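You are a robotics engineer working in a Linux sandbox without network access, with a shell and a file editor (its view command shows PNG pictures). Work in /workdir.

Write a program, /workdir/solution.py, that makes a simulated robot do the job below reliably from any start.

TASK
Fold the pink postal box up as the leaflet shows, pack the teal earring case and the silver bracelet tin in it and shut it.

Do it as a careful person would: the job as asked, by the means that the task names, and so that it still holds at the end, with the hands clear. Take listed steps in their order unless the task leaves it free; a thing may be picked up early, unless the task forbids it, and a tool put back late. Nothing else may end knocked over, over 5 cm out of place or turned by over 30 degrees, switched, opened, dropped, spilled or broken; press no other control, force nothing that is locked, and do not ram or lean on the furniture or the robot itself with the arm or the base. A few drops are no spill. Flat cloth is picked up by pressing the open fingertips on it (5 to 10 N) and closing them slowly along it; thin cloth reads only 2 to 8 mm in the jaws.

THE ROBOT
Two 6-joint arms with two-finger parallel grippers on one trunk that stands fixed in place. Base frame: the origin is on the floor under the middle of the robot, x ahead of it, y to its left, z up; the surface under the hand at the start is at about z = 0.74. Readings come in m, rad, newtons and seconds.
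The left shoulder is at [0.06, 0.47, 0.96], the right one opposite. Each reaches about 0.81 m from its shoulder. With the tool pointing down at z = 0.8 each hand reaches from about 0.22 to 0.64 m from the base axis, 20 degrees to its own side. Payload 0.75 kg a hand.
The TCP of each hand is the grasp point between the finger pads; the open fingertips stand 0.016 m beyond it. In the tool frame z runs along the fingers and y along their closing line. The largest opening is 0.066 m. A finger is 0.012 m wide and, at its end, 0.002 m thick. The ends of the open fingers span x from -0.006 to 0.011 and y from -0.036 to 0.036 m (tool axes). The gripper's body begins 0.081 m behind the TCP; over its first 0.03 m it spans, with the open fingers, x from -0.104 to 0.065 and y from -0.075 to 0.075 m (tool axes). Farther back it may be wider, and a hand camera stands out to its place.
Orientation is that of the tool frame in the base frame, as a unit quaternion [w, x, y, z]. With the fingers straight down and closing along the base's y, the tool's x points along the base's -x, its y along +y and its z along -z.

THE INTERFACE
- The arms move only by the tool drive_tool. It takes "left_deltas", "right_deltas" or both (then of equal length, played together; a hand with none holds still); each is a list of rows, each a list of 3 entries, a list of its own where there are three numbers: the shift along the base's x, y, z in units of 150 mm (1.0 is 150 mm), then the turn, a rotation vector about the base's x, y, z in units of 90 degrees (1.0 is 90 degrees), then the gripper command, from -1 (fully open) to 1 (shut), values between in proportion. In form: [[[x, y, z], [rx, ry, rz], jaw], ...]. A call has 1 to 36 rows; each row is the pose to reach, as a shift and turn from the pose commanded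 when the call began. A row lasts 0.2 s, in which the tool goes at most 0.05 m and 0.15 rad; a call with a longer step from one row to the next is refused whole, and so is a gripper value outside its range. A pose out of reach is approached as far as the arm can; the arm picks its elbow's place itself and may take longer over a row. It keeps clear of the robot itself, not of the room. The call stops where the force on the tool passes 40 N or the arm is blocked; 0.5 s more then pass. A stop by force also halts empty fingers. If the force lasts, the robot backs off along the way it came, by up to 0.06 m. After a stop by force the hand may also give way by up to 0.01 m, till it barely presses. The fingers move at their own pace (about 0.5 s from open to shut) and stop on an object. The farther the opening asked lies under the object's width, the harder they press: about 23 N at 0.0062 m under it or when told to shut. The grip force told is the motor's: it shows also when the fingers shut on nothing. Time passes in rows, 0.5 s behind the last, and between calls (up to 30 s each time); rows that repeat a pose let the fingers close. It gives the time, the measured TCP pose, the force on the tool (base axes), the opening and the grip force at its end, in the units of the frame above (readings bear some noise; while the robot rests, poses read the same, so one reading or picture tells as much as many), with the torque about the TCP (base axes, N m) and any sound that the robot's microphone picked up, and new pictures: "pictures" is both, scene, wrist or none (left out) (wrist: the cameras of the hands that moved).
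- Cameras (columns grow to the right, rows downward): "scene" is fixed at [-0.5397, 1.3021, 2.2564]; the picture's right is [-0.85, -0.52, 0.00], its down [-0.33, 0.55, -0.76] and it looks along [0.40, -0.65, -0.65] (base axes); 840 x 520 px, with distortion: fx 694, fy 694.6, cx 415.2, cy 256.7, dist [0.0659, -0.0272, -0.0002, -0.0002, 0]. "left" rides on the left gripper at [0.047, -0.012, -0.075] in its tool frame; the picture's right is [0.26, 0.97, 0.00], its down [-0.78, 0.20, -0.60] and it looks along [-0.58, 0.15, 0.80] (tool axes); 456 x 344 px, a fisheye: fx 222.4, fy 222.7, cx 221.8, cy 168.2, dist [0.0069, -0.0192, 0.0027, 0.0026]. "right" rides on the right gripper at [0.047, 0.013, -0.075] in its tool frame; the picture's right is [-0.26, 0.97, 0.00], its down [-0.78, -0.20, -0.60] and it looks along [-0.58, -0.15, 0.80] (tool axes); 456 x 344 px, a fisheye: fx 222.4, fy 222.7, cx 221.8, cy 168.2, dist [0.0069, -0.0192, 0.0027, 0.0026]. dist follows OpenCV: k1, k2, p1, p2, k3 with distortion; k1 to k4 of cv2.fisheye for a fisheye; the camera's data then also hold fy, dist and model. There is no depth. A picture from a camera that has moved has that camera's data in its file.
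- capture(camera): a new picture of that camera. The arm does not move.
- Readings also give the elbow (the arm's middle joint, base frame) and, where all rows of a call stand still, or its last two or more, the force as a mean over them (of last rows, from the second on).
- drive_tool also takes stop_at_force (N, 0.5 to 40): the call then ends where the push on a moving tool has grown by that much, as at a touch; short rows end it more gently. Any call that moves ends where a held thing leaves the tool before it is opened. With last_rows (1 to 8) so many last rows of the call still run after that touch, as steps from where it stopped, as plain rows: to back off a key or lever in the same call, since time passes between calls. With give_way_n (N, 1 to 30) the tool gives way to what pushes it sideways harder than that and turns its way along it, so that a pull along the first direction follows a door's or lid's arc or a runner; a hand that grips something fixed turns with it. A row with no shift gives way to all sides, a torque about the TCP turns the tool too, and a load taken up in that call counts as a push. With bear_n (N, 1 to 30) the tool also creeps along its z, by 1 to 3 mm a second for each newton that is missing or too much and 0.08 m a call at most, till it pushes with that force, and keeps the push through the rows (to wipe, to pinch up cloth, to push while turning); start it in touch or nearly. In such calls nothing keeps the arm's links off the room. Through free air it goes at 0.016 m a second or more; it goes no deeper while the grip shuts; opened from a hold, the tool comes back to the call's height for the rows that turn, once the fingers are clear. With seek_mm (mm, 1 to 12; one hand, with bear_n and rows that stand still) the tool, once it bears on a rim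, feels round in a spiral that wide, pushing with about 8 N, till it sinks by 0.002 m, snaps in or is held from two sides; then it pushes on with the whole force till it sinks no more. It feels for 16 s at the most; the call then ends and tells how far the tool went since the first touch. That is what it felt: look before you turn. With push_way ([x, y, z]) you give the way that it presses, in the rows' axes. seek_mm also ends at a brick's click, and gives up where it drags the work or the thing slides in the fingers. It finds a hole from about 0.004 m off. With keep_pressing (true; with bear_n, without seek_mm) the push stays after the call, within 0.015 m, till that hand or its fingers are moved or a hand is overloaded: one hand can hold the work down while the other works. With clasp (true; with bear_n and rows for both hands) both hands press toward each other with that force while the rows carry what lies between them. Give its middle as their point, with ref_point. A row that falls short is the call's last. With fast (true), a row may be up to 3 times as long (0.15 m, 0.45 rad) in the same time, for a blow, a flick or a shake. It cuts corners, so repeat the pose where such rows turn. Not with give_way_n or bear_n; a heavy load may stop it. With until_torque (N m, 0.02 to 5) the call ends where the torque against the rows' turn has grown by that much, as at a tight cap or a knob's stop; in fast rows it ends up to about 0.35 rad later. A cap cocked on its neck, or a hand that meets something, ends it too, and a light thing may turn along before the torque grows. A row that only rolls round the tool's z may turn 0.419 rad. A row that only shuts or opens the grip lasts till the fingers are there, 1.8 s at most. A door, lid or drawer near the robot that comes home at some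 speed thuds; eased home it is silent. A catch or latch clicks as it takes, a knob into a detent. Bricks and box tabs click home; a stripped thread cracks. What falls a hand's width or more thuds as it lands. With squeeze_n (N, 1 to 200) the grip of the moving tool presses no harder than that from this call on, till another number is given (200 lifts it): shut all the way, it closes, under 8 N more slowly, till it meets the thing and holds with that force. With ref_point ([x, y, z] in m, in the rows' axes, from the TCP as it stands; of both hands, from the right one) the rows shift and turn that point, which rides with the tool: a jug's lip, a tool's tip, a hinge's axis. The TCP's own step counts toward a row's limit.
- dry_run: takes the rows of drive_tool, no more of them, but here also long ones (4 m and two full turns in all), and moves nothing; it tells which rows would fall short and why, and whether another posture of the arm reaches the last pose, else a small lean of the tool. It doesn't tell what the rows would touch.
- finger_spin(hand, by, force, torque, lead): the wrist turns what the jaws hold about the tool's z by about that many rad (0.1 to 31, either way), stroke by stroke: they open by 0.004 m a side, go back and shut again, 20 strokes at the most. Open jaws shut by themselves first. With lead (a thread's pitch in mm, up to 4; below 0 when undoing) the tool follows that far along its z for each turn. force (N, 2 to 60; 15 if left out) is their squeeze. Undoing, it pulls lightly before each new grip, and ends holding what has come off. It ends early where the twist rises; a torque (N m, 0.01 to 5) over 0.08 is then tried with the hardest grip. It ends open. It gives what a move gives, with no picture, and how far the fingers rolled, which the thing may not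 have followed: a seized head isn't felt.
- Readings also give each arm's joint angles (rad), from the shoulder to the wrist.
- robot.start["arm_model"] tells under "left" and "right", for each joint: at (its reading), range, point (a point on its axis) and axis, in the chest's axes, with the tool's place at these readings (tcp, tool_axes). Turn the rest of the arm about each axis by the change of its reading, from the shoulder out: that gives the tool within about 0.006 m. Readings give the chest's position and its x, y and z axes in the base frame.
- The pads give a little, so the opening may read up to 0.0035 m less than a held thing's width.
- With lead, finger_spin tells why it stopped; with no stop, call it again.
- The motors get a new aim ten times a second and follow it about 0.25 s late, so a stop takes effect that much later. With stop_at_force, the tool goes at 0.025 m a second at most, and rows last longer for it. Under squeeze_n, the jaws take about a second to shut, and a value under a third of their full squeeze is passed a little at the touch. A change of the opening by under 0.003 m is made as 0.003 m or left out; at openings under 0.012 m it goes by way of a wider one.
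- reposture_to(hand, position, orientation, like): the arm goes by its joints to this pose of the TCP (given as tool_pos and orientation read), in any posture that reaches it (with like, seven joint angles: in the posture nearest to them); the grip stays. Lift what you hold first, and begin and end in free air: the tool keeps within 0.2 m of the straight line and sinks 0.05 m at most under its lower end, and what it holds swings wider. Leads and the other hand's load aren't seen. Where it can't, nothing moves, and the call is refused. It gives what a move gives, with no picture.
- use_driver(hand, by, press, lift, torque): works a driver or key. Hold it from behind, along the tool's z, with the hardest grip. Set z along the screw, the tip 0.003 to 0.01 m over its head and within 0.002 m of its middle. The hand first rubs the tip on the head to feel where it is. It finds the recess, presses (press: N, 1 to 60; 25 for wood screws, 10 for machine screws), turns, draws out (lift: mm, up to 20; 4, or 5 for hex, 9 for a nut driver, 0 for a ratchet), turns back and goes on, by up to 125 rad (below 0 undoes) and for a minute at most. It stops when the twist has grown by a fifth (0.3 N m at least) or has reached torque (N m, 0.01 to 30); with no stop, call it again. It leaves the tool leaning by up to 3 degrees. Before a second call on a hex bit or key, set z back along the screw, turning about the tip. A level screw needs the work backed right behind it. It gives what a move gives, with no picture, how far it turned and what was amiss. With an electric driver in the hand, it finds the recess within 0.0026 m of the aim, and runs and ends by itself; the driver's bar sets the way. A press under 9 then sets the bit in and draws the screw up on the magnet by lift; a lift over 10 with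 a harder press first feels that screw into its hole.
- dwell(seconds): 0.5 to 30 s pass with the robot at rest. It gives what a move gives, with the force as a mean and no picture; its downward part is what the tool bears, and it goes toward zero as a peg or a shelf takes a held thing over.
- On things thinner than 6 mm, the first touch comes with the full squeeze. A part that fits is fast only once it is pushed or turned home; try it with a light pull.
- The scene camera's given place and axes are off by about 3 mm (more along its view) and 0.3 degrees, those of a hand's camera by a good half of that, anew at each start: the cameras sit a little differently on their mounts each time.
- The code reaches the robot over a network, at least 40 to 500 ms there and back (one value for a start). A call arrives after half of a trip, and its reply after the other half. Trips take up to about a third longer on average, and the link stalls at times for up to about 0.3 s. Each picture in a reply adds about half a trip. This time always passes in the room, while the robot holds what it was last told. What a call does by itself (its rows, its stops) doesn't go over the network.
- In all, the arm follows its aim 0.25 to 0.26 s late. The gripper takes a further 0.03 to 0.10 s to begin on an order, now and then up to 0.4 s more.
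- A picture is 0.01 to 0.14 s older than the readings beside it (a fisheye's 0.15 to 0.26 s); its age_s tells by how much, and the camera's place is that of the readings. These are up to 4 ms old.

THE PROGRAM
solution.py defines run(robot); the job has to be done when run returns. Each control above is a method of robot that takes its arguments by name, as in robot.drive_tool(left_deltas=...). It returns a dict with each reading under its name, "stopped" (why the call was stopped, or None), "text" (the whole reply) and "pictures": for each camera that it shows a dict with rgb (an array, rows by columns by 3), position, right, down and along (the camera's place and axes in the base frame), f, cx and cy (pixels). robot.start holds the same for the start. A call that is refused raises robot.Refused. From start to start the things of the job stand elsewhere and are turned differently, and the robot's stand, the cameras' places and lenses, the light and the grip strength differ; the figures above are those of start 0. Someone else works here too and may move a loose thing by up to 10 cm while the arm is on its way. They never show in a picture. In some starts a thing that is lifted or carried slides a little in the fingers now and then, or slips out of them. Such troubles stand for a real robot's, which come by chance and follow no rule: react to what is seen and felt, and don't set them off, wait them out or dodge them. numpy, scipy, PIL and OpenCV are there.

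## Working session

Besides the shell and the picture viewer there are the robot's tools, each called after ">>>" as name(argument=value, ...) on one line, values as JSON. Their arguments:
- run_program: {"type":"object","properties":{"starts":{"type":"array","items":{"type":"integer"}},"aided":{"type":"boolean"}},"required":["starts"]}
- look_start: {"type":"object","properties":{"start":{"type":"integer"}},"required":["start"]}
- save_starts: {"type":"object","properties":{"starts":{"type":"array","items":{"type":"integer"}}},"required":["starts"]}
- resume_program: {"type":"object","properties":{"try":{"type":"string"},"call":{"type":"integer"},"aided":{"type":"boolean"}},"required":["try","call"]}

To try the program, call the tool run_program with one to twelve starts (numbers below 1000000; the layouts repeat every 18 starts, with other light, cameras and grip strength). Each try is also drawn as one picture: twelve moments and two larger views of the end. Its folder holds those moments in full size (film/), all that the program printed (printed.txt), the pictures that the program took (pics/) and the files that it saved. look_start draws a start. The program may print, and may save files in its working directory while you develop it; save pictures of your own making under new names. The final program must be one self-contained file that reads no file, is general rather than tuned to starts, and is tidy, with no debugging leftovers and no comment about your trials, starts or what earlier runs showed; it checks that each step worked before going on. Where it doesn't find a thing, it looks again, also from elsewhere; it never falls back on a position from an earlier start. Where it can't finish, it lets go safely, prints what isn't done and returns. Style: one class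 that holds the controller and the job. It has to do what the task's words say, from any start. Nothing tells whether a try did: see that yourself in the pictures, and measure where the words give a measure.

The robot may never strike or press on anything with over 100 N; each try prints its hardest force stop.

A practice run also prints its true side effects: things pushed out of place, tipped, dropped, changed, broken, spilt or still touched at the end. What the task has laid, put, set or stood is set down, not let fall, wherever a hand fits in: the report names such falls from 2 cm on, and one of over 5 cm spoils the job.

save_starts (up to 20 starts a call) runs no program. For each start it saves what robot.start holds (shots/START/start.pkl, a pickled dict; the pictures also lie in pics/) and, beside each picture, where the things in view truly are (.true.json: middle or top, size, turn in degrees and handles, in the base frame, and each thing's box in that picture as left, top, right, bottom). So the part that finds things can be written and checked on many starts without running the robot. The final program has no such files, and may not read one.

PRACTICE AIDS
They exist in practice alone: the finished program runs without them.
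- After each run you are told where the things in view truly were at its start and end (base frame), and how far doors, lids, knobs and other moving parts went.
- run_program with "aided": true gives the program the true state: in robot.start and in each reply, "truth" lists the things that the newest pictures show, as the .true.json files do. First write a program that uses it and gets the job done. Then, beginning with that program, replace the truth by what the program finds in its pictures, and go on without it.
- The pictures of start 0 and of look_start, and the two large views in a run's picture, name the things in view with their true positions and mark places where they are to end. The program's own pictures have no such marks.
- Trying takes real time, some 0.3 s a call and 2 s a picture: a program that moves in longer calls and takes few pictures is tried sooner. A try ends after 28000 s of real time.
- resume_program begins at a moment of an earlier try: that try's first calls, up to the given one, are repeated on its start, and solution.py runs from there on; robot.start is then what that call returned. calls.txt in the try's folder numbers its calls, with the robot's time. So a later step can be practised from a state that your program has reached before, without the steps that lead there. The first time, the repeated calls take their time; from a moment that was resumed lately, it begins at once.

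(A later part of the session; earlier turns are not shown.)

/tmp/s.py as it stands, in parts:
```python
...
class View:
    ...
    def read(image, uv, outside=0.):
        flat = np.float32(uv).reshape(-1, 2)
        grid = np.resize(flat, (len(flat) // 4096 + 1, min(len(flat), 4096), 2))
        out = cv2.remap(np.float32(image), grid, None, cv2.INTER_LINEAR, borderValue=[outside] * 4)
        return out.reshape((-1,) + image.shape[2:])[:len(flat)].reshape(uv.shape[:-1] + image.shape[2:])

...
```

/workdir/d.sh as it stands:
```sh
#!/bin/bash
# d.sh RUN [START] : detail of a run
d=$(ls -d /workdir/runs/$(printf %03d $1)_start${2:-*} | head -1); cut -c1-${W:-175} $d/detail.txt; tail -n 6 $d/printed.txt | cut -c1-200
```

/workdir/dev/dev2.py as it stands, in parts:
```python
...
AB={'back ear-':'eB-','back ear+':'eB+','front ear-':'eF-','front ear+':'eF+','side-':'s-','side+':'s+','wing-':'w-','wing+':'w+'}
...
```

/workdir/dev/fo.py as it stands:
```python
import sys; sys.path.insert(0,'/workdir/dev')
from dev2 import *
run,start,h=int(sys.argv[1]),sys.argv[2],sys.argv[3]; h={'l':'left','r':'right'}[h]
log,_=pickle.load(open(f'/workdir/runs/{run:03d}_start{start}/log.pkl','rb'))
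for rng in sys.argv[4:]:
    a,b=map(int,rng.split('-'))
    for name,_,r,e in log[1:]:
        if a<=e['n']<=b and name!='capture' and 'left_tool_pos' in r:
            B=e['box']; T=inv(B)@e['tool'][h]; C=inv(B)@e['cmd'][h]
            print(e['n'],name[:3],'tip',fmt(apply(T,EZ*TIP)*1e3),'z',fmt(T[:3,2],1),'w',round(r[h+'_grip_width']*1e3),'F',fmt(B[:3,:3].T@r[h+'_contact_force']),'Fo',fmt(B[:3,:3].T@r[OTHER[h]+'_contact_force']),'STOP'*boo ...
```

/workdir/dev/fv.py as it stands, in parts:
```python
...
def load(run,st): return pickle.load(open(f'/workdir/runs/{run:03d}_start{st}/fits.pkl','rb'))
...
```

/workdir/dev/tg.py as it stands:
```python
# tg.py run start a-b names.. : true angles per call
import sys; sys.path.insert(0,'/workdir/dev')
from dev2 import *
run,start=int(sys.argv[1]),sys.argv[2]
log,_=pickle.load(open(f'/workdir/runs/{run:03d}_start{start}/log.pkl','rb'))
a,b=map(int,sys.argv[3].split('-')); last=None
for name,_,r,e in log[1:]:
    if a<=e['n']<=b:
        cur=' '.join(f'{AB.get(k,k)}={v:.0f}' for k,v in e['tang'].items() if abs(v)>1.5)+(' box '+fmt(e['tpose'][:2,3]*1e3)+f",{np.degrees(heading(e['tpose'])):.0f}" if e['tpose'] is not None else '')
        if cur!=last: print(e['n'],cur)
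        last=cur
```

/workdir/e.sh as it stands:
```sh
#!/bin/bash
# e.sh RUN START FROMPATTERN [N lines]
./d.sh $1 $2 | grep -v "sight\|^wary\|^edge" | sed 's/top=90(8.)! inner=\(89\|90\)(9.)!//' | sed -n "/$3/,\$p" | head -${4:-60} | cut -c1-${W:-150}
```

```bash
cd /workdir; cat > /tmp/top2.py <<'E'
import sys,re,glob; sys.path.insert(0,'/workdir/dev')
from dev2 import *
for run,st in ((106,71),(106,85),(102,65),(101,40),(106,84),(106,87),(106,58)):
    d=f'/workdir/runs/{run}_start{st}'
    log,_=pickle.load(open(d+'/log.pkl','rb'))
    txt=open(d+'/detail.txt').read()
    n=[int(x) for x in re.findall(r'>> (\d+) heard: click',txt)]; w=int(re.search(r'raising a wing #(\d+)',txt)[1])
    print(run,st,'clicks',n,'wing',w)
    last=None; out=[]
    for name,_,r,e in log[1:]:
        if n[0]-14<=e['n'] and 'top' in e['tang']:
            cur=tuple(round(e['tang'][k]) for k in ('front','top','inner'))
            if cur!=last: out.append(f"{e['n']}@{r.get('t',0):.0f}:{cur[0]},{cur[1]},{cur[2]}")
            last=cur
    print('   ',' '.join(out[:34]))
E
python3 /tmp/top2.py
```

```text
106 71 clicks [294] wing 303
    280@849:90,58,121 281@851:90,59,121 282@853:90,59,120 283@859:90,60,120 287@865:90,60,119 288@868:90,65,108 289@869:90,67,113 290@871:90,68,112 291@872:90,69,107 292@874:90,71,109 293@876:90,72,108 294@877:90,80,99 295@879:90,81,99 298@888:90,80,100 309@928:90,79,101 311@935:90,78,101 342@1021:90,78,102 344@1028:90,77,102 380@1144:90,77,103 381@1148:90,77,104 382@1150:90,76,103 416@1255:90,76,104 418@1261:90,75,104 473@1427:90,74,105 505@1511:90,75,106 506@1516:90,74,106 521@1559:90,73,106 555@1651:90,73,107 556@1656:90,71,109 557@1659:65,45,70 558@1664:51,45,70 571@1713:45,46,72 574@1718:41,46,72 577@1725:41,45,71
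106 85 clicks [412] wing 421
    398@1151:90,59,121 399@1153:90,59,120 400@1155:90,60,119 406@1174:90,61,119 409@1180:90,67,109 410@1181:90,69,111 412@1185:90,80,99 413@1187:90,80,100 416@1195:90,79,100 427@1244:90,79,101 428@1249:90,79,102 429@1251:90,77,102 469@1367:90,77,103 471@1373:90,76,103 527@1542:90,76,104 529@1548:90,75,104 599@1769:90,75,105 600@1772:90,74,106 601@1774:90,73,106
102 65 clicks [307] wing 315
    293@871:90,66,92 294@873:90,66,114 303@888:90,67,107 304@890:90,70,104 305@891:90,72,108 307@894:90,80,99 320@938:90,80,100 322@947:90,79,100 354@1036:90,79,101 356@1041:90,78,101 393@1149:90,78,102 394@1153:90,78,103 395@1156:90,77,102 429@1253:90,77,103 430@1258:90,77,104 431@1260:90,76,103 479@1418:90,76,104 481@1423:90,75,104
101 40 clicks [281] wing 288
    267@865:90,54,123 268@866:90,58,121 269@869:90,59,120 270@877:90,60,120 276@887:90,60,119 277@890:90,61,111 278@891:89,71,101 279@893:90,76,105 280@895:90,76,104 281@897:90,80,99 293@935:90,80,100 295@943:90,79,100 305@981:90,79,101 314@1001:90,78,101 327@1055:90,78,102 329@1062:90,77,102 361@1172:90,77,104 362@1177:90,76,104 363@1180:90,75,104 396@1271:90,75,105 398@1277:90,74,105 479@1530:90,74,106 505@1595:90,73,106 506@1596:90,74,106 507@1600:90,75,105
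106 84 clicks [265] wing 274
    251@755:88,97,16 252@756:88,97,17 253@758:89,98,32 254@759:89,97,61 255@762:90,70,110 256@763:90,71,109 262@777:90,72,108 265@781:90,85,94 266@782:90,86,94 269@790:90,85,94 279@823:90,86,95 281@828:90,85,94 314@924:90,86,95 316@930:90,85,94 346@1026:90,86,95 348@1032:90,85,94 379@1116:90,85,95 380@1119:90,85,94 381@1121:90,85,95 455@1340:90,84,95
106 87 clicks [266] wing 274
    252@811:89,59,12 253@812:90,48,8 254@814:88,93,10 255@815:88,98,22 256@817:88,96,46 257@819:89,97,61 258@822:90,70,110 259@823:90,72,108 260@826:90,73,108 264@836:90,74,106 265@838:90,76,104 266@839:90,80,101 267@841:90,80,100 282@902:90,80,99 318@1014:90,81,100 320@1019:90,80,99 354@1130:90,81,99 356@1138:90,81,98 388@1236:90,81,99 390@1244:90,81,98 465@1469:90,82,99 467@1476:90,81,98 485@1517:90,82,98
106 58 clicks [282] wing 291
    268@914:88,86,11 269@915:88,98,19 270@917:88,97,39 271@919:89,97,63 272@922:90,70,110 275@929:90,71,110 279@936:90,71,109 282@941:90,83,96 283@943:90,84,97 286@951:90,83,96 296@995:90,84,97 298@1000:90,83,96 328@1098:90,83,97 330@1104:90,83,96 368@1228:90,83,97 383@1286:90,83,96 415@1383:90,83,97 417@1388:90,82,97 499@1626:90,83,97 526@1692:90,90,91
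```

```bash
cd /workdir; python3 dev/tg.py 106 82 470-492; python3 dev/tg.py 106 82 536-570; python3 dev/fo.py 106 82 r 474-483 541-545 559-565; ./e.sh 106 82 "raising a wing" 32
```

```text
470 flap=58 w+=95 s+=89 eB+=83 back=28 eF+=90 front=90 top=81 s-=91 eB-=89 inner=98 w-=89 eF-=90 box 328,127,-141
474 flap=58 w+=95 s+=89 eB+=83 back=46 lid=2 eF+=90 front=90 top=81 s-=91 eB-=89 inner=98 w-=89 eF-=90 box 326,129,-141
475 flap=58 w+=95 s+=89 eB+=87 back=61 lid=4 eF+=90 front=90 top=81 s-=91 eB-=89 inner=98 w-=89 eF-=90 box 329,127,-141
476 flap=58 w+=95 s+=89 eB+=89 back=78 lid=5 eF+=90 front=90 top=81 s-=91 eB-=89 inner=98 w-=89 eF-=90 box 329,126,-141
477 flap=58 w+=95 s+=89 eB+=90 back=90 lid=12 eF+=90 front=90 top=81 s-=91 eB-=90 inner=98 w-=89 eF-=90 box 328,127,-141
478 flap=58 w+=95 s+=89 eB+=90 back=90 lid=22 eF+=90 front=90 top=81 s-=91 eB-=90 inner=98 w-=89 eF-=90 box 327,127,-142
479 flap=58 w+=95 s+=89 eB+=90 back=90 lid=38 eF+=90 front=90 top=81 s-=91 eB-=90 inner=98 w-=89 eF-=90 box 328,128,-141
480 flap=58 w+=95 s+=89 eB+=90 back=90 lid=38 eF+=90 front=90 top=81 s-=91 eB-=90 inner=98 w-=89 eF-=90 box 329,128,-140
481 flap=58 w+=95 s+=89 eB+=90 back=90 lid=38 eF+=90 front=90 top=81 s-=91 eB-=90 inner=98 w-=89 eF-=90 box 331,130,-138
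482 flap=58 w+=95 s+=89 eB+=91 back=90 lid=38 eF+=90 front=90 top=81 s-=91 eB-=91 inner=98 w-=88 eF-=90 box 332,131,-136
483 flap=58 w+=95 s+=89 eB+=91 back=90 lid=38 eF+=90 front=90 top=81 s-=91 eB-=91 inner=98 w-=88 eF-=90 box 314,143,-140
484 flap=58 w+=95 s+=89 eB+=90 back=90 lid=28 eF+=90 front=90 top=81 s-=91 eB-=90 inner=98 w-=88 eF-=90 box 290,158,-141
485 flap=58 w+=95 s+=89 eB+=90 back=90 lid=28 eF+=90 front=90 top=81 s-=91 eB-=90 inner=98 w-=88 eF-=90 box 290,159,-141
489 flap=58 w+=95 s+=89 eB+=90 back=90 lid=28 eF+=90 front=90 top=81 s-=91 eB-=90 inner=98 w-=88 eF-=90 box 290,159,-140
490 flap=58 w+=95 s+=89 eB+=90 back=90 lid=27 eF+=90 front=90 top=81 s-=91 eB-=90 inner=98 w-=88 eF-=90 box 290,159,-140
491 flap=58 w+=95 s+=89 eB+=90 back=80 lid=24 eF+=90 front=90 top=81 s-=91 eB-=89 inner=98 w-=88 eF-=90 box 281,175,-136
492 flap=58 w+=95 s+=89 eB+=90 back=47 lid=19 eF+=90 front=90 top=81 s-=91 eB-=89 inner=98 w-=88 eF-=90 box 281,178,-134
536 flap=58 w+=95 s+=89 eB+=90 back=48 lid=18 eF+=90 front=90 top=81 s-=91 eB-=89 inner=98 w-=88 eF-=90 box 382,1,-141
537 flap=58 w+=95 s+=89 eB+=90 back=57 lid=21 eF+=90 front=90 top=81 s-=91 eB-=89 inner=98 w-=88 eF-=90 box 382,1,-141
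538 flap=58 w+=95 s+=89 eB+=90 back=73 lid=21 eF+=90 front=90 top=81 s-=91 eB-=89 inner=98 w-=88 eF-=90 box 384,-1,-141
539 flap=58 w+=95 s+=89 eB+=90 back=90 lid=24 eF+=90 front=90 top=81 s-=91 eB-=90 inner=98 w-=88 eF-=90 box 383,1,-141
540 flap=58 w+=95 s+=89 eB+=90 back=90 lid=30 eF+=90 front=90 top=81 s-=91 eB-=90 inner=98 w-=88 eF-=90 box 384,-1,-142
541 flap=58 w+=95 s+=89 eB+=90 back=90 lid=36 eF+=90 front=90 top=81 s-=91 eB-=90 inner=98 w-=88 eF-=90 box 381,3,-142
542 flap=58 w+=95 s+=89 eB+=90 back=90 lid=38 eF+=90 front=90 top=81 s-=91 eB-=90 inner=98 w-=88 eF-=90 box 384,3,-141
543 flap=58 w+=95 s+=89 eB+=90 back=90 lid=38 eF+=90 front=90 top=81 s-=91 eB-=90 inner=98 w-=88 eF-=90 box 385,3,-140
544 flap=58 w+=95 s+=89 eB+=91 back=90 lid=38 eF+=90 front=90 top=81 s-=91 eB-=91 inner=98 w-=88 eF-=90 box 387,5,-139
545 flap=58 w+=95 s+=89 eB+=92 back=90 lid=38 eF+=90 front=90 top=81 s-=91 eB-=92 inner=98 w-=88 eF-=90 box 373,16,-139
546 flap=58 w+=95 s+=89 eB+=92 back=90 lid=38 eF+=90 front=90 top=81 s-=91 eB-=92 inner=98 w-=88 eF-=90 box 364,23,-139
547 flap=58 w+=95 s+=89 eB+=92 back=90 lid=38 eF+=90 front=90 top=81 s-=91 eB-=92 inner=98 w-=88 eF-=90 box 363,23,-139
549 flap=58 w+=95 s+=89 eB+=92 back=90 lid=38 eF+=90 front=90 top=81 s-=91 eB-=92 inner=98 w-=88 eF-=90 box 363,24,-139
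556 flap=67 w+=95 s+=89 eB+=92 back=90 lid=38 eF+=90 front=90 top=81 s-=91 eB-=92 inner=98 w-=88 eF-=90 box 363,24,-139
557 flap=88 w+=95 s+=89 eB+=92 back=90 lid=38 eF+=90 front=90 top=81 s-=91 eB-=92 inner=98 w-=88 eF-=90 box 363,24,-139
558 flap=108 w+=95 s+=89 eB+=91 back=90 lid=38 eF+=90 front=90 top=81 s-=91 eB-=91 inner=98 w-=88 eF-=90 box 363,24,-139
559 flap=116 w+=95 s+=89 eB+=91 back=90 lid=38 eF+=90 front=90 top=81 s-=91 eB-=91 inner=98 w-=88 eF-=90 box 359,30,-138
560 flap=113 w+=95 s+=89 eB+=91 back=90 lid=38 eF+=90 front=90 top=81 s-=91 eB-=91 inner=98 w-=88 eF-=90 box 357,33,-138
561 flap=118 w+=95 s+=89 eB+=91 back=90 lid=38 eF+=90 front=90 top=81 s-=91 eB-=91 inner=98 w-=87 eF-=90 box 356,38,-139
562 flap=112 w+=95 s+=89 eB+=91 back=90 lid=38 eF+=90 front=90 top=81 s-=91 eB-=91 inner=98 w-=87 eF-=90 box 356,38,-139
563 flap=119 w+=95 s+=89 eB+=91 back=90 lid=38 eF+=90 front=90 top=81 s-=91 eB-=91 inner=98 w-=87 eF-=90 box 354,43,-139
564 flap=118 w+=95 s+=89 eB+=91 back=90 lid=38 eF+=90 front=90 top=81 s-=91 eB-=91 inner=98 w-=87 eF-=90 box 354,43,-139
565 flap=70 w+=95 s+=89 eB+=91 back=90 lid=38 eF+=90 front=90 top=81 s-=91 eB-=91 inner=98 w-=87 eF-=90 box 354,44,-139
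566 flap=70 w+=94 s+=89 eB+=90 back=63 lid=19 eF+=90 front=90 top=81 s-=91 eB-=89 inner=98 w-=85 eF-=90 box 398,116,-177
568 flap=70 w+=94 s+=89 eB+=90 back=63 lid=19 eF+=90 front=90 top=81 s-=91 eB-=89 inner=98 w-=85 eF-=90 box 399,116,-177
570 flap=69 w+=94 s+=89 eB+=90 back=59 lid=19 eF+=90 front=90 top=81 s-=91 eB-=89 inner=98 w-=85 eF-=90 box 427,199,-176
474 dri tip -23,169,87 z -0.3,-0.8,-0.5 w 20 F -9,1,-3 Fo -1,-0,-2 
475 dri tip -26,130,95 z -0.3,-0.8,-0.5 w 31 F 5,1,-1 Fo -1,-2,-1 
476 dri tip -22,99,93 z -0.3,-0.8,-0.5 w 45 F 4,2,0 Fo -0,0,1 
477 dri tip -24,68,86 z -0.3,-0.8,-0.5 w 56 F -1,3,0 Fo 0,-2,-0 
478 dri tip -25,60,79 z -0.3,-0.8,-0.4 w 59 F 10,4,3 Fo -1,-2,2 
479 dri tip -26,55,70 z -0.3,-0.8,-0.5 w 59 F -3,3,-1 Fo -1,-1,3 
480 dri tip -28,57,74 z -0.4,-0.7,-0.6 w 59 F -2,5,2 Fo -2,-3,4 
481 dri tip -31,59,76 z -0.4,-0.6,-0.7 w 59 F -3,8,3 Fo -2,-6,3 
482 dri tip -33,58,76 z -0.4,-0.6,-0.7 w 59 F 2,9,5 Fo -2,-5,0 
483 dri tip -25,40,76 z -0.4,-0.6,-0.7 w 59 F -2,4,3 Fo -1,2,0 
541 dri tip 0,50,73 z -0.3,-0.8,-0.5 w 59 F -2,2,-2 Fo 1,-3,-1 
542 dri tip -3,54,74 z -0.3,-0.7,-0.6 w 59 F -3,5,0 Fo 1,-3,-0 
543 dri tip -4,55,77 z -0.4,-0.6,-0.7 w 56 F 2,8,6 Fo 1,-9,1 
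544 dri tip -7,55,76 z -0.4,-0.6,-0.7 w 57 F 5,9,10 Fo -2,-4,1 
545 dri tip -4,39,76 z -0.4,-0.6,-0.7 w 57 F 1,4,6 Fo -1,6,-6 
559 dri tip -1,49,72 z -0.3,-0.7,-0.6 w 60 F -4,4,4 Fo -0,-1,1 
560 dri tip -1,47,74 z -0.4,-0.7,-0.7 w 57 F 5,2,6 Fo 1,-5,0 
561 dri tip -4,44,75 z -0.4,-0.6,-0.7 w 57 F -2,4,7 Fo -1,-1,-3 
562 dri tip -5,47,75 z -0.4,-0.6,-0.7 w 57 F 4,6,14 Fo -1,-2,-0 
563 dri tip -7,46,75 z -0.4,-0.5,-0.8 w 57 F 7,6,17 Fo -1,-2,-2 
564 dri tip -9,48,75 z -0.4,-0.4,-0.8 w 54 F 8,8,20 Fo 1,-5,-1 
565 dri tip -9,47,75 z -0.4,-0.4,-0.8 w 54 F 7,9,20 Fo -1,6,-4 
== raising a wing #284 t=842 real=440
slide #284 left 0.0 by -0.02,-0.00,-12
  look #286 l sh 0.90 n 39 err 5,-6,0,-0.1 
  inspect #295  sh 0.82 n 361 err 5,-6,0,0.1 
plan right 1.2 at 0.33,0.12,170
  stroke -20,17,-30,-1 hold -10,141 z 0.1,0.6,-0.8
  look #297 l sh 0.83 n 50 err 6,-5,1,0.4 
  look #302 r sh 0.88 n 74 err 6,-6,1,0.7 
  look #310 r sh 0.86 n 78 err 5,-5,1,0.7 w-=34(32)
reached #313 166 0 -0,-2,3
  inspect #320  sh 0.88 n 505 err 6,-5,0,0.1  lid=3(0) w-=94(93)
== raising a wing #320 t=952 real=517
slide #320 left 0.0 by 0.02,-0.00,24
  look #322 l sh 0.87 n 47 err 5,-5,0,-0.1 
  inspect #332  sh 0.86 n 381 err 3,-5,0,0.0  lid=3(0)
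plan right 1.6 at 0.35,0.12,192
  stroke 20,3,45,1 hold -16,139 z 0.1,0.4,-0.9
  look #334 l sh 0.96 n 65 err 5,-7,0,0.2 
  look #339 r sh 0.90 n 177 err 3,-4,-1,-0.8 
  look #347 r sh 0.86 n 152 err 1,-4,1,-0.9 w+=33(34)
reached #350 166 0 -0,0,1
  inspect #356  sh 0.91 n 572 err 4,-7,0,0.1  w+=92(95)
== raising the flap #356 t=1058 real=587
slide #356 left 0.0 by 0.04,-0.06,-24
  look #358 l sh 0.84 n 44 err 4,-7,0,-0.1 
  inspect #367  sh 0.91 n 620 err 5,-5,0,-0.1 
plan right 2.4 at 0.39,0.07,170
  stroke 30,10,30,-1 hold -1,151 z -0.6,0.0,-0.8
  look #368 l sh 0.92 n 167 err 6,-3,1,0.2 
  look #372 r sh 0.90 n 66 err 3,-4,-0,0.3 
  look #380 r sh 0.95 n 63 err -0,-5,1,-0.4 flap=36(35)
reached #383 100 0 -0,-2,-0
```

```bash
cd /workdir; cat > /tmp/w.py <<'E'
import sys,re,glob; sys.path.insert(0,'/workdir/dev')
from dev2 import *
for d in sorted(glob.glob('/workdir/runs/10[126]_start*')):
    log,_=pickle.load(open(d+'/log.pkl','rb'))
    txt=open(d+'/detail.txt').read()
    m=re.search(r'shutting the lid #(\d+)',txt)
    if not m: continue
    w=int(re.search(r'raising the flap #(\d+)',txt)[1]); E={e['n']:e for _,_,_,e in log[1:]}
    e=E[int(m[1])]; t=e['tang']; a=e['angles']; e0=E[w]
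    print(d.split('start')[-1],'after fold',' '.join(f"{e0['tang'][k]:.0f}({e0['angles'][k]:.0f})" for k in ('wing-','wing+')),'| at shut',' '.join(f"{AB.get(k,k)}={t[k]:.0f}({a[k]:.0f})" for k in ('wing-','wing+','back ear-','back ear+','side-','side+','flap')),'shuts',txt.count('shutting the lid'))
E
python3 /tmp/w.py; python3 dev/tg.py 106 82 320-470 | grep -o "^[0-9]*\|w-=[0-9]*" | paste - - | uniq -f1 | tr '\n' ' '
```

```text
40 after fold 94(95) 99(95) | at shut w-=93(94) w+=99(98) eB-=90(88) eB+=83(88) s-=91(90) s+=89(90) flap=56(55) shuts 1
42 after fold 97(97) 102(95) | at shut w-=97(98) w+=102(103) eB-=91(90) eB+=88(88) s-=90(90) s+=89(90) flap=55(55) shuts 1
44 after fold 99(97) 95(95) | at shut w-=99(99) w+=95(97) eB-=90(99) eB+=87(88) s-=90(90) s+=90(90) flap=56(56) shuts 1
46 after fold 96(95) 104(95) | at shut w-=96(95) w+=103(104) eB-=89(87) eB+=83(85) s-=91(90) s+=89(90) flap=59(56) shuts 1
48 after fold 94(90) 95(95) | at shut w-=94(93) w+=95(95) eB-=90(89) eB+=81(90) s-=89(90) s+=89(90) flap=51(50) shuts 1
50 after fold 99(99) 104(95) | at shut w-=99(98) w+=104(104) eB-=91(91) eB+=84(88) s-=91(90) s+=89(90) flap=58(55) shuts 1
52 after fold 100(101) 99(95) | at shut w-=100(101) w+=99(98) eB-=91(92) eB+=84(85) s-=90(90) s+=90(90) flap=56(53) shuts 1
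53 after fold 95(95) 98(95) | at shut w-=95(96) w+=98(99) eB-=90(89) eB+=81(89) s-=90(90) s+=89(90) flap=59(57) shuts 1
54 after fold 94(97) 94(95) | at shut w-=94(96) w+=94(93) eB-=89(90) eB+=85(86) s-=90(90) s+=89(90) flap=33(33) shuts 1
55 after fold 98(99) 96(95) | at shut w-=98(97) w+=95(95) eB-=88(87) eB+=84(85) s-=89(90) s+=90(90) flap=55(52) shuts 1
57 after fold 96(97) 99(95) | at shut w-=96(98) w+=99(83) eB-=88(88) eB+=90(90) s-=89(90) s+=89(90) flap=61(61) shuts 1
59 after fold 97(97) 99(95) | at shut w-=96(95) w+=99(97) eB-=87(87) eB+=85(90) s-=90(90) s+=90(90) flap=56(56) shuts 1
61 after fold 99(100) 99(95) | at shut w-=98(99) w+=98(96) eB-=89(89) eB+=90(89) s-=90(90) s+=90(90) flap=54(55) shuts 1
63 after fold 96(97) 96(95) | at shut w-=96(96) w+=96(96) eB-=86(86) eB+=83(83) s-=90(90) s+=89(90) flap=53(50) shuts 1
65 after fold 96(96) 99(95) | at shut w-=96(97) w+=99(99) eB-=87(87) eB+=83(83) s-=91(90) s+=89(90) flap=62(61) shuts 1
67 after fold 99(99) 101(95) | at shut w-=99(99) w+=101(102) eB-=89(88) eB+=84(85) s-=90(90) s+=90(90) flap=55(53) shuts 1
69 after fold 95(94) 103(95) | at shut w-=95(97) w+=102(104) eB-=90(90) eB+=84(90) s-=90(90) s+=90(90) flap=60(59) shuts 1
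58 after fold 96(96) 98(95) | at shut w-=96(96) w+=98(99) eB-=90(90) eB+=89(89) s-=90(90) s+=90(90) flap=58(57) shuts 1
71 after fold 95(95) 96(95) | at shut w-=95(96) w+=96(98) eB-=91(89) eB+=88(88) s-=89(90) s+=88(90) flap=56(56) shuts 3
72 after fold 95(95) 93(95) | at shut w-=95(95) w+=93(94) eB-=91(89) eB+=87(90) s-=90(90) s+=90(90) flap=51(50) shuts 1
74 after fold 99(99) 94(95) | at shut w-=99(99) w+=94(94) eB-=86(85) eB+=88(89) s-=90(90) s+=90(90) flap=50(48) shuts 1
82 after fold 93(94) 95(95) | at shut w-=89(87) w+=95(96) eB-=89(87) eB+=83(88) s-=91(90) s+=89(90) flap=58(57) shuts 5
83 after fold 100(100) 102(95) | at shut w-=100(100) w+=102(101) eB-=91(90) eB+=83(86) s-=90(90) s+=90(90) flap=56(54) shuts 1
84 after fold 98(97) 98(95) | at shut w-=92(92) w+=98(99) eB-=90(89) eB+=89(88) s-=90(90) s+=90(90) flap=54(52) shuts 1
85 after fold 98(99) 94(95) | at shut w-=98(99) w+=93(94) eB-=90(89) eB+=80(78) s-=89(90) s+=88(90) flap=60(56) shuts 1
86 after fold 95(95) 98(95) | at shut w-=95(95) w+=98(98) eB-=85(88) eB+=91(90) s-=90(90) s+=91(90) flap=56(56) shuts 1
87 after fold 99(98) 103(95) | at shut w-=99(100) w+=103(102) eB-=90(89) eB+=84(89) s-=90(90) s+=90(90) flap=58(55) shuts 1
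320	w-=93 376	w-=89 
```

```bash
cd /workdir; python3 dev/tg.py 106 84 300-470 | grep -o "^[0-9]*\|w-=[0-9]*" | paste - - | uniq -f1 | tr '\n' ' '; echo; grep -n "^==\|stroke\|^plan" runs/106_start84/detail.txt | tail -16; python3 dev/fo.py 106 82 r 372-384;  python3 dev/fo.py 106 82 l 368-380;  python3 dev/tg.py 106 82 372-384
```

```text
300	w-=48 301	w-=162 302	w-=168 303	w-=98 359	w-=97 360	w-=94 361	w-=93 365	w-=92 
112:  stroke -20,10,-15,1 hold 50,141 z 0.1,0.6,-0.8
122:== raising a wing #308 t=896 real=533
126:plan right 0.6 at 0.35,0.09,219
127:  stroke 20,10,30,-1 hold -19,140 z 0.2,0.3,-0.9
135:== raising the flap #342 t=1001 real=606
141:plan right 1.9 at 0.37,0.03,173
142:  stroke 30,10,30,-1 hold -7,137 z -0.7,0.2,-0.7
150:== raising the back wall #373 t=1098 real=684
155:plan right 0.3 at 0.38,-0.03,187
156:  stroke -20,0,0,-1 hold -26,9 z 0.1,0.4,-0.9
160:== packing the earring case #402 t=1178 real=735
163:plan right 0.0 at 0.38,-0.02,187
170:== packing the bracelet tin #422 t=1233 real=757
172:plan right 0.0 at 0.38,-0.02,187
179:== shutting the lid #447 t=1313 real=786
180:plan right 0.1 at 0.38,-0.02,187
372 dri tip -30,270,76 z 0.5,-0.1,-0.9 w 66 F -2,-0,-1 Fo -3,3,23 
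373 dri tip -32,257,15 z 0.5,-0.1,-0.9 w 66 F 2,0,-0 Fo -4,5,23 
374 dri tip -28,257,15 z 0.5,-0.1,-0.9 w 66 F 2,1,-1 Fo -3,3,23 
375 dri tip -29,255,17 z 0.5,-0.1,-0.9 w 66 F 2,2,0 Fo -2,4,24 
376 dri tip -31,256,3 z 0.5,-0.1,-0.9 w 66 F -4,-3,-3 Fo -3,3,23 
377 dri tip -30,247,3 z 0.5,-0.2,-0.9 w 66 F 2,11,-1 Fo -2,3,25 
378 dri tip -29,209,43 z 0.5,-0.2,-0.9 w 66 F 6,10,4 Fo -1,3,26 
379 dri tip -29,267,32 z 0.5,-0.2,-0.9 w 66 F 2,3,0 Fo -1,3,26 
381 dri tip -29,259,9 z 0.5,-0.1,-0.9 w 66 F 0,-0,-1 Fo -1,2,26 
382 dri tip -30,225,28 z 0.5,-0.1,-0.9 w 66 F 5,7,-0 Fo -1,2,26 
383 dri tip -30,192,42 z 0.5,-0.1,-0.9 w 66 F -0,2,-0 Fo -0,1,26 
384 dri tip -31,190,41 z 0.5,-0.1,-0.9 w 66 F 1,3,-1 Fo -1,1,26 
368 dri tip 1,152,85 z -0.6,0.0,-0.8 w 0 F 1,-1,-0 Fo 2,2,0 
369 dri tip 0,152,15 z -0.6,0.0,-0.8 w 0 F -0,2,2 Fo 2,2,-1 
370 dri tip -0,151,10 z -0.6,-0.0,-0.8 w 0 F 1,-2,0 Fo 1,1,-0 
371 dri tip -1,151,2 z -0.6,-0.0,-0.8 w 0 F -3,4,23 Fo 2,1,-0 
372 dri tip -1,151,2 z -0.6,-0.0,-0.8 w 0 F -3,3,23 Fo -2,-0,-1 
373 dri tip 3,152,5 z -0.6,0.0,-0.8 w 0 F -4,5,23 Fo 2,0,-0 
374 dri tip 3,152,5 z -0.6,0.0,-0.8 w 0 F -3,3,23 Fo 2,1,-1 
375 dri tip 3,152,5 z -0.6,0.0,-0.8 w 0 F -2,4,24 Fo 2,2,0 
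376 dri tip 3,152,5 z -0.6,0.0,-0.8 w 0 F -3,3,23 Fo -4,-3,-3 
377 dri tip 3,150,5 z -0.6,-0.0,-0.8 w 0 F -2,3,25 Fo 2,11,-1 
378 dri tip 2,148,5 z -0.6,-0.0,-0.8 w 0 F -1,3,26 Fo 6,10,4 
379 dri tip 2,148,5 z -0.6,-0.0,-0.8 w 0 F -1,3,26 Fo 2,3,0 
372 w+=95 s+=89 eB+=90 eF+=90 front=90 top=81 s-=91 eB-=89 inner=98 w-=93 eF-=90 box 394,60,170
376 w+=95 s+=89 eB+=90 eF+=90 front=90 top=81 s-=91 eB-=89 inner=98 w-=89 eF-=90 box 394,60,170
377 flap=-2 w+=95 s+=89 eB+=90 eF+=90 front=90 top=81 s-=91 eB-=89 inner=98 w-=89 eF-=90 box 393,63,171
378 flap=74 w+=95 s+=89 eB+=90 eF+=90 front=90 top=81 s-=91 eB-=89 inner=98 w-=89 eF-=90 box 390,65,172
379 flap=35 w+=95 s+=89 eB+=90 eF+=90 front=90 top=81 s-=91 eB-=89 inner=98 w-=89 eF-=90 box 390,65,172
382 flap=55 w+=95 s+=89 eB+=90 eF+=90 front=90 top=81 s-=91 eB-=89 inner=98 w-=89 eF-=90 box 390,65,172
383 flap=108 w+=95 s+=89 eB+=90 eF+=90 front=90 top=81 s-=91 eB-=89 inner=98 w-=89 eF-=90 box 390,65,172
384 flap=112 w+=95 s+=89 eB+=90 eF+=90 front=90 top=81 s-=91 eB-=88 inner=98 w-=89 eF-=90 box 390,65,172
```

```bash
cd /workdir; ./e.sh 106 85 "lifting the inner" 62; python3 dev/tg.py 106 85 270-330 | sed 's/s[+-]=[0-9]* //g; s/eB[+-]=[0-9]* //g'
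```

```text
== lifting the inner wall #215 t=720 real=392
plan left 0.2 at 0.33,0.10,193
  stroke 0,10,-15,1 hold -3,28 z -0.1,-0.1,-1.0
  look #217 r sh 0.89 n 128 err 2,1,0,-0.8 
  look #222 l sh 0.71 n 52 err 1,4,-0,-0.5 
  look #230 l sh 0.69 n 39 err -1,3,-1,-0.2 top=12(4)! inner=12(21)!
  inspect #236  sh 0.89 n 334 err 0,2,0,-0.2 top=12(4)! inner=12(21)!
== locking the inner wall #236 t=784 real=416
plan left 4.1 at 0.33,0.09,192
  stroke -30,0,-20,1 hold -1,29 z -0.1,-0.8,-0.6
  look #238 r sh 0.84 n 162 err 0,1,-0,-0.4 
  look #242 l sh 0.81 n 137 err 1,2,-0,-0.2 
  stroke 2 hold 73,-60 z 0.1,-0.7,-0.7
  look #266 r sh 0.67 n 41 err 1,1,-0,-0.0 
  look #295 r sh 0.91 n 144 err 4,-0,0,-0.5 front=77(90)! top=90(67)! inner=90(113)!
  inspect #305  sh 0.82 n 348 err 1,4,0,-0.3 front=51(52) top=53(30)! inner=53(74)!
== locking the inner wall #305 t=926 real=492
plan left 4.2 at 0.33,0.09,192
  stroke -30,0,-20,1 hold 24,37 z 0.3,-0.6,-0.7
  look #307 r sh 0.62 n 105 err -0,3,-1,-0.8 
  look #312 l sh 0.96 n 114 err 1,2,0,-0.8 
  stroke 2 hold 64,-56 z 0.1,-0.8,-0.6
  look #330 r sh 0.92 n 33 err -2,-0,-0,-0.2 
  look #356 r sh 0.73 n 106 err -0,3,-0,0.1 front=87(90) top=90(60)! inner=90(119)!
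  inspect #367  sh 0.85 n 181 err 2,2,0,-0.4 front=53(51) top=52(31)! inner=52(74)! s+=92(88)
== locking the inner wall #367 t=1066 real=575
slide #367 left 0.0 by 0.02,-0.00,0
  look #368 l sh 0.84 n 119 err 1,2,1,-0.8 
  inspect #377  sh 0.75 n 436 err 2,2,0,-0.3 top=53(31)! inner=53(74)!
plan left 2.4 at 0.34,0.08,191
  stroke -15,0,-30,1 hold 0,24 z 0.1,-0.7,-0.7
  look #380 r sh 0.73 n 152 err 2,1,1,-0.0 
  look #384 l sh 0.93 n 121 err 1,1,0,-0.7 
  stroke 1 hold 73,-60 z 0.1,-0.4,-0.9
  look #402 r sh 0.95 n 87 err 1,2,-0,-0.2 
   >> 412 heard: click, click
  inspect #421  sh 0.84 n 478 err 2,3,0,-0.1 top=90(79)! inner=90(100)!
== raising a wing #421 t=1214 real=659
slide #421 left 0.0 by 0.10,-0.00,-36
  look #423 l sh 0.91 n 51 err 1,3,0,-0.6 
  inspect #433  sh 0.79 n 449 err -2,4,0,-0.3 top=90(77)! inner=90(102)!
plan right 0.7 at 0.44,0.08,153
  stroke -20,17,-15,1 hold 49,140 z -0.1,0.4,-0.9
  look #434 l sh 0.97 n 52 err -2,4,-0,-1.0 
  look #439 r sh 0.74 n 66 err -3,2,2,-0.4 
  look #447 r sh 0.66 n 45 err -1,0,-0,0.0 w-=0(7)!
  look #455 r sh 0.71 n 72 err 3,1,-0,1.1 w-=39(40)
reached #458 164 0 -2,-3,1
reached #459 170 3 0,-1,-1
  inspect #465  sh 0.87 n 509 err -1,2,0,-0.3 top=90(77)! inner=90(102)! w-=99(98)
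== raising a wing #465 t=1342 real=749
slide #465 left 0.0 by -0.04,-0.00,36
  look #467 l sh 0.94 n 57 err -2,3,-0,-0.6 
  inspect #475  sh 0.79 n 515 err 0,3,0,-0.3 top=90(76)! inner=90(103)!
plan right 1.6 at 0.40,0.07,183
  stroke 20,3,45,1 hold 10,141 z -0.1,0.4,-0.9
  look #477 l sh 0.74 n 56 err 0,1,0,-0.9 
  look #482 r sh 0.85 n 109 err -3,0,3,-1.0 
  look #488 r sh 0.82 n 129 err -2,2,4,-1.4 w+=37(34)
reached #491 166 0 1,1,1
  inspect #497  sh 0.81 n 513 err 2,3,0,-0.1 top=90(76)! inner=90(103)! w+=95(94)
== raising the flap #497 t=1452 real=810
270 eF-=90 front=90 top=60 inner=120 eF+=90 box 329,95,-168
275 eF-=90 front=90 top=60 inner=120 eF+=90 box 329,94,-168
278 eF-=90 front=90 top=60 inner=120 eF+=90 box 330,94,-168
281 eF-=90 front=90 top=60 inner=120 eF+=90 box 330,94,-167
282 eF-=90 front=90 top=60 inner=120 eF+=90 box 330,93,-167
284 eF-=90 front=90 top=62 inner=112 eF+=90 box 329,91,-167
285 eF-=90 front=90 top=64 inner=116 eF+=90 box 329,90,-167
287 eF-=90 front=90 top=66 inner=108 eF+=90 box 329,90,-167
288 eF-=90 front=90 top=66 inner=114 eF+=90 box 328,89,-167
289 eF-=90 front=90 top=66 inner=114 eF+=90 box 329,89,-167
290 eF-=90 front=90 top=66 inner=108 eF+=90 box 329,89,-167
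291 eF-=90 front=90 top=66 inner=114 eF+=90 box 328,88,-167
292 eF-=90 front=90 top=66 inner=113 eF+=90 box 328,88,-167
293 eF-=90 front=90 top=67 inner=113 eF+=90 box 328,88,-167
294 eF-=90 front=90 top=67 inner=113 eF+=90 box 328,89,-167
296 eF-=90 front=90 top=66 inner=113 eF+=90 box 328,90,-167
297 eF-=90 front=90 top=66 inner=113 eF+=90 box 328,90,-167
298 eF-=90 front=90 top=66 inner=114 eF+=90 box 328,90,-167
300 eF-=88 front=52 top=30 inner=74 eF+=89 box 328,90,-167
309 eF-=88 front=52 top=30 inner=74 eF+=89 box 327,90,-167
310 eF-=88 front=52 top=30 inner=74 eF+=89 box 326,90,-167
313 eF-=88 front=52 top=30 inner=74 eF+=89 box 326,89,-167
317 eF-=88 front=53 top=34 inner=74 eF+=89 box 326,89,-167
318 eF-=88 front=52 top=36 inner=74 eF+=89 box 326,89,-167
319 eF-=89 front=68 top=36 inner=74 eF+=89 box 326,89,-167
320 eF-=89 front=84 top=36 inner=74 eF+=89 box 327,89,-167
321 eF-=89 front=84 top=36 inner=74 eF+=90 box 327,89,-167
322 eF-=89 front=85 top=36 inner=74 eF+=90 box 327,89,-167
323 eF-=90 front=87 top=41 inner=97 eF+=89 box 327,89,-167
324 eF-=90 front=88 top=48 inner=102 eF+=89 box 327,89,-167
325 eF-=90 front=88 top=48 inner=100 eF+=89 box 327,89,-167
326 eF-=90 front=89 top=52 inner=109 eF+=90 box 327,89,-167
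327 eF-=90 front=90 top=59 inner=121 eF+=90 box 326,89,-167
328 eF-=90 front=90 top=59 inner=120 eF+=90 box 326,89,-167
329 eF-=90 front=90 top=60 inner=120 eF+=90 box 325,88,-168
```

```bash
cd /workdir; cat > /tmp/top3.py <<'E'
import sys,re,glob; sys.path.insert(0,'/workdir/dev')
from dev2 import *
for d in sorted(glob.glob('/workdir/runs/10[126]_start*')):
    log,_=pickle.load(open(d+'/log.pkl','rb'))
    txt=open(d+'/detail.txt').read()
    m=re.search(r'locking the inner wall #(\d+).*?stroke ([-\d,]+) .*?look #(\d+).*?look #(\d+)',txt,re.S)
    if not m: continue
    n=int(m[4]); out=[]; last=None
    for name,_,r,e in log[1:]:
        if n+8<=e['n']<=n+24 and 'top' in e['tang']:
            cur=tuple(round(e['tang'][k]) for k in ('front','top','inner'))
            if cur!=last: out.append(f"{cur[1]},{cur[2]}" if cur[0]>85 else f"({cur[0]}){cur[1]},{cur[2]}")
            last=cur
    c=[int(x) for x in re.findall(r'>> (\d+) heard: click',txt)]
    print(d.split('start')[-1],m[2].ljust(12),'T',txt.count('locking the'),'n',c[-1]-n if c else None,' '.join(out[-10:]))
E
python3 /tmp/top3.py
```

```text
40 15,0,30,-1   T 1 n 35 7,56 8,57 13,91 12,119 11,128 16,135 54,123 58,121 59,120 60,120
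42 30,0,20,-1   T 2 n 67 29,33 25,28 43,36 92,33 97,34 97,60 77,94 78,83 80,82 80,81
44 -30,0,-20,1  T 1 n 31 (61)45,13 (74)45,13 (80)44,13 46,13 40,10 80,12 93,18 98,31 97,62 70,110
46 -30,0,-20,1  T 1 n 28 55,14 (85)65,14 55,11 (84)88,14 86,19 97,44 98,61 69,111 76,105 76,104
48 30,0,30,1    T 1 n 30 40,15 38,15 36,13 61,15 98,15 98,20 98,55 85,80 71,110 71,109
50 -30,0,-20,1  T 1 n 30 32,34 30,32 25,27 66,33 89,34 97,37 97,63 70,110 71,110 71,109
52 0,0,20,-1    T 1 n 29 48,15 46,14 39,11 64,14 97,15 97,28 98,58 80,88 71,109 72,108
53 30,0,20,-1   T 1 n 36 50,10 84,12 98,15 98,14 99,18 98,16 98,15 99,16 98,38 98,58
54 -15,0,-30,1  T 1 n 37 28,34 71,36 71,35 73,35 74,34 73,33 77,33 78,33 78,32 79,32
55 -30,0,-20,1  T 1 n 31 70,29 70,28 74,27 74,26 79,26 82,26 97,31 97,42 97,62 70,110
56 -30,0,-20,1  T 1 n None 19,31 37,38 36,37 33,32 56,40 52,68 56,91 55,104 59,120 60,120
57 30,0,0,-1    T 1 n 30 (81)33,9 32,8 46,13 50,13 38,8 65,11 97,13 98,26 97,61 76,104
59 -15,0,-30,1  T 1 n 29 47,12 40,9 80,12 97,15 97,35 97,58 71,109 72,108 73,108 73,107
61 30,0,20,-1   T 1 n 32 25,30 70,32 70,31 72,31 73,31 96,34 97,40 97,62 70,110 72,108
63 -30,0,-20,1  T 1 n 28 50,13 47,12 42,9 (85)85,12 94,16 98,34 98,58 70,110 71,109 72,108
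65 15,0,30,-1   T 2 n 64 21,44 19,43 16,38 22,55 22,59 41,38 40,40 38,41 (51)19,28 (50)19,28
67 -15,0,-30,1  T 1 n 42 (84)45,11 54,13 56,13 46,8 91,12 98,27 98,39 97,62 69,111 70,110
69 -30,0,-20,1  T 1 n 32 56,15 58,14 51,11 90,12 90,11 99,22 98,39 98,60 70,111 70,110
58 -30,0,-20,1  T 1 n 30 (84)41,11 52,13 54,13 42,8 86,11 98,19 97,39 97,63 70,110 71,110
70 -30,0,-20,1  T 1 n 31 60,12 48,7 92,10 98,25 97,44 97,58 97,60 97,64 69,109 70,110
71 30,0,20,-1   T 1 n 36 26,66 30,109 29,109 29,110 29,113 26,117 28,129 58,121 59,121 59,120
72 -15,0,-30,1  T 1 n 30 (69)59,11 (77)52,9 56,9 54,9 51,8 90,11 98,17 98,33 97,62 71,109
74 -30,0,-20,1  T 1 n 30 34,8 57,13 56,11 50,8 93,11 98,24 98,40 98,61 70,110 71,109
82 -30,0,-20,1  T 1 n 30 42,59 84,53 84,52 89,52 90,52 95,48 97,62 70,110 71,109 72,108
83 30,0,20,-1   T 1 n 29 (84)31,18 39,21 38,20 31,16 (85)74,20 (85)90,21 97,26 97,60 69,111 70,110
84 -30,0,-20,1  T 1 n 34 46,15 39,12 82,15 97,16 97,14 97,16 97,17 98,32 97,61 70,110
85 -30,0,-20,1  T 3 n 170 24,55 20,51 27,100 25,118 22,125 23,134 57,122 59,121 59,120 60,120
86 30,0,20,-1   T 1 n 29 (82)34,10 33,10 51,13 50,13 44,10 (84)84,13 (83)91,15 97,24 97,60 70,110
87 -30,0,-20,1  T 1 n 27 55,12 59,12 48,8 93,10 98,22 96,46 97,61 70,110 72,108 73,108
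```

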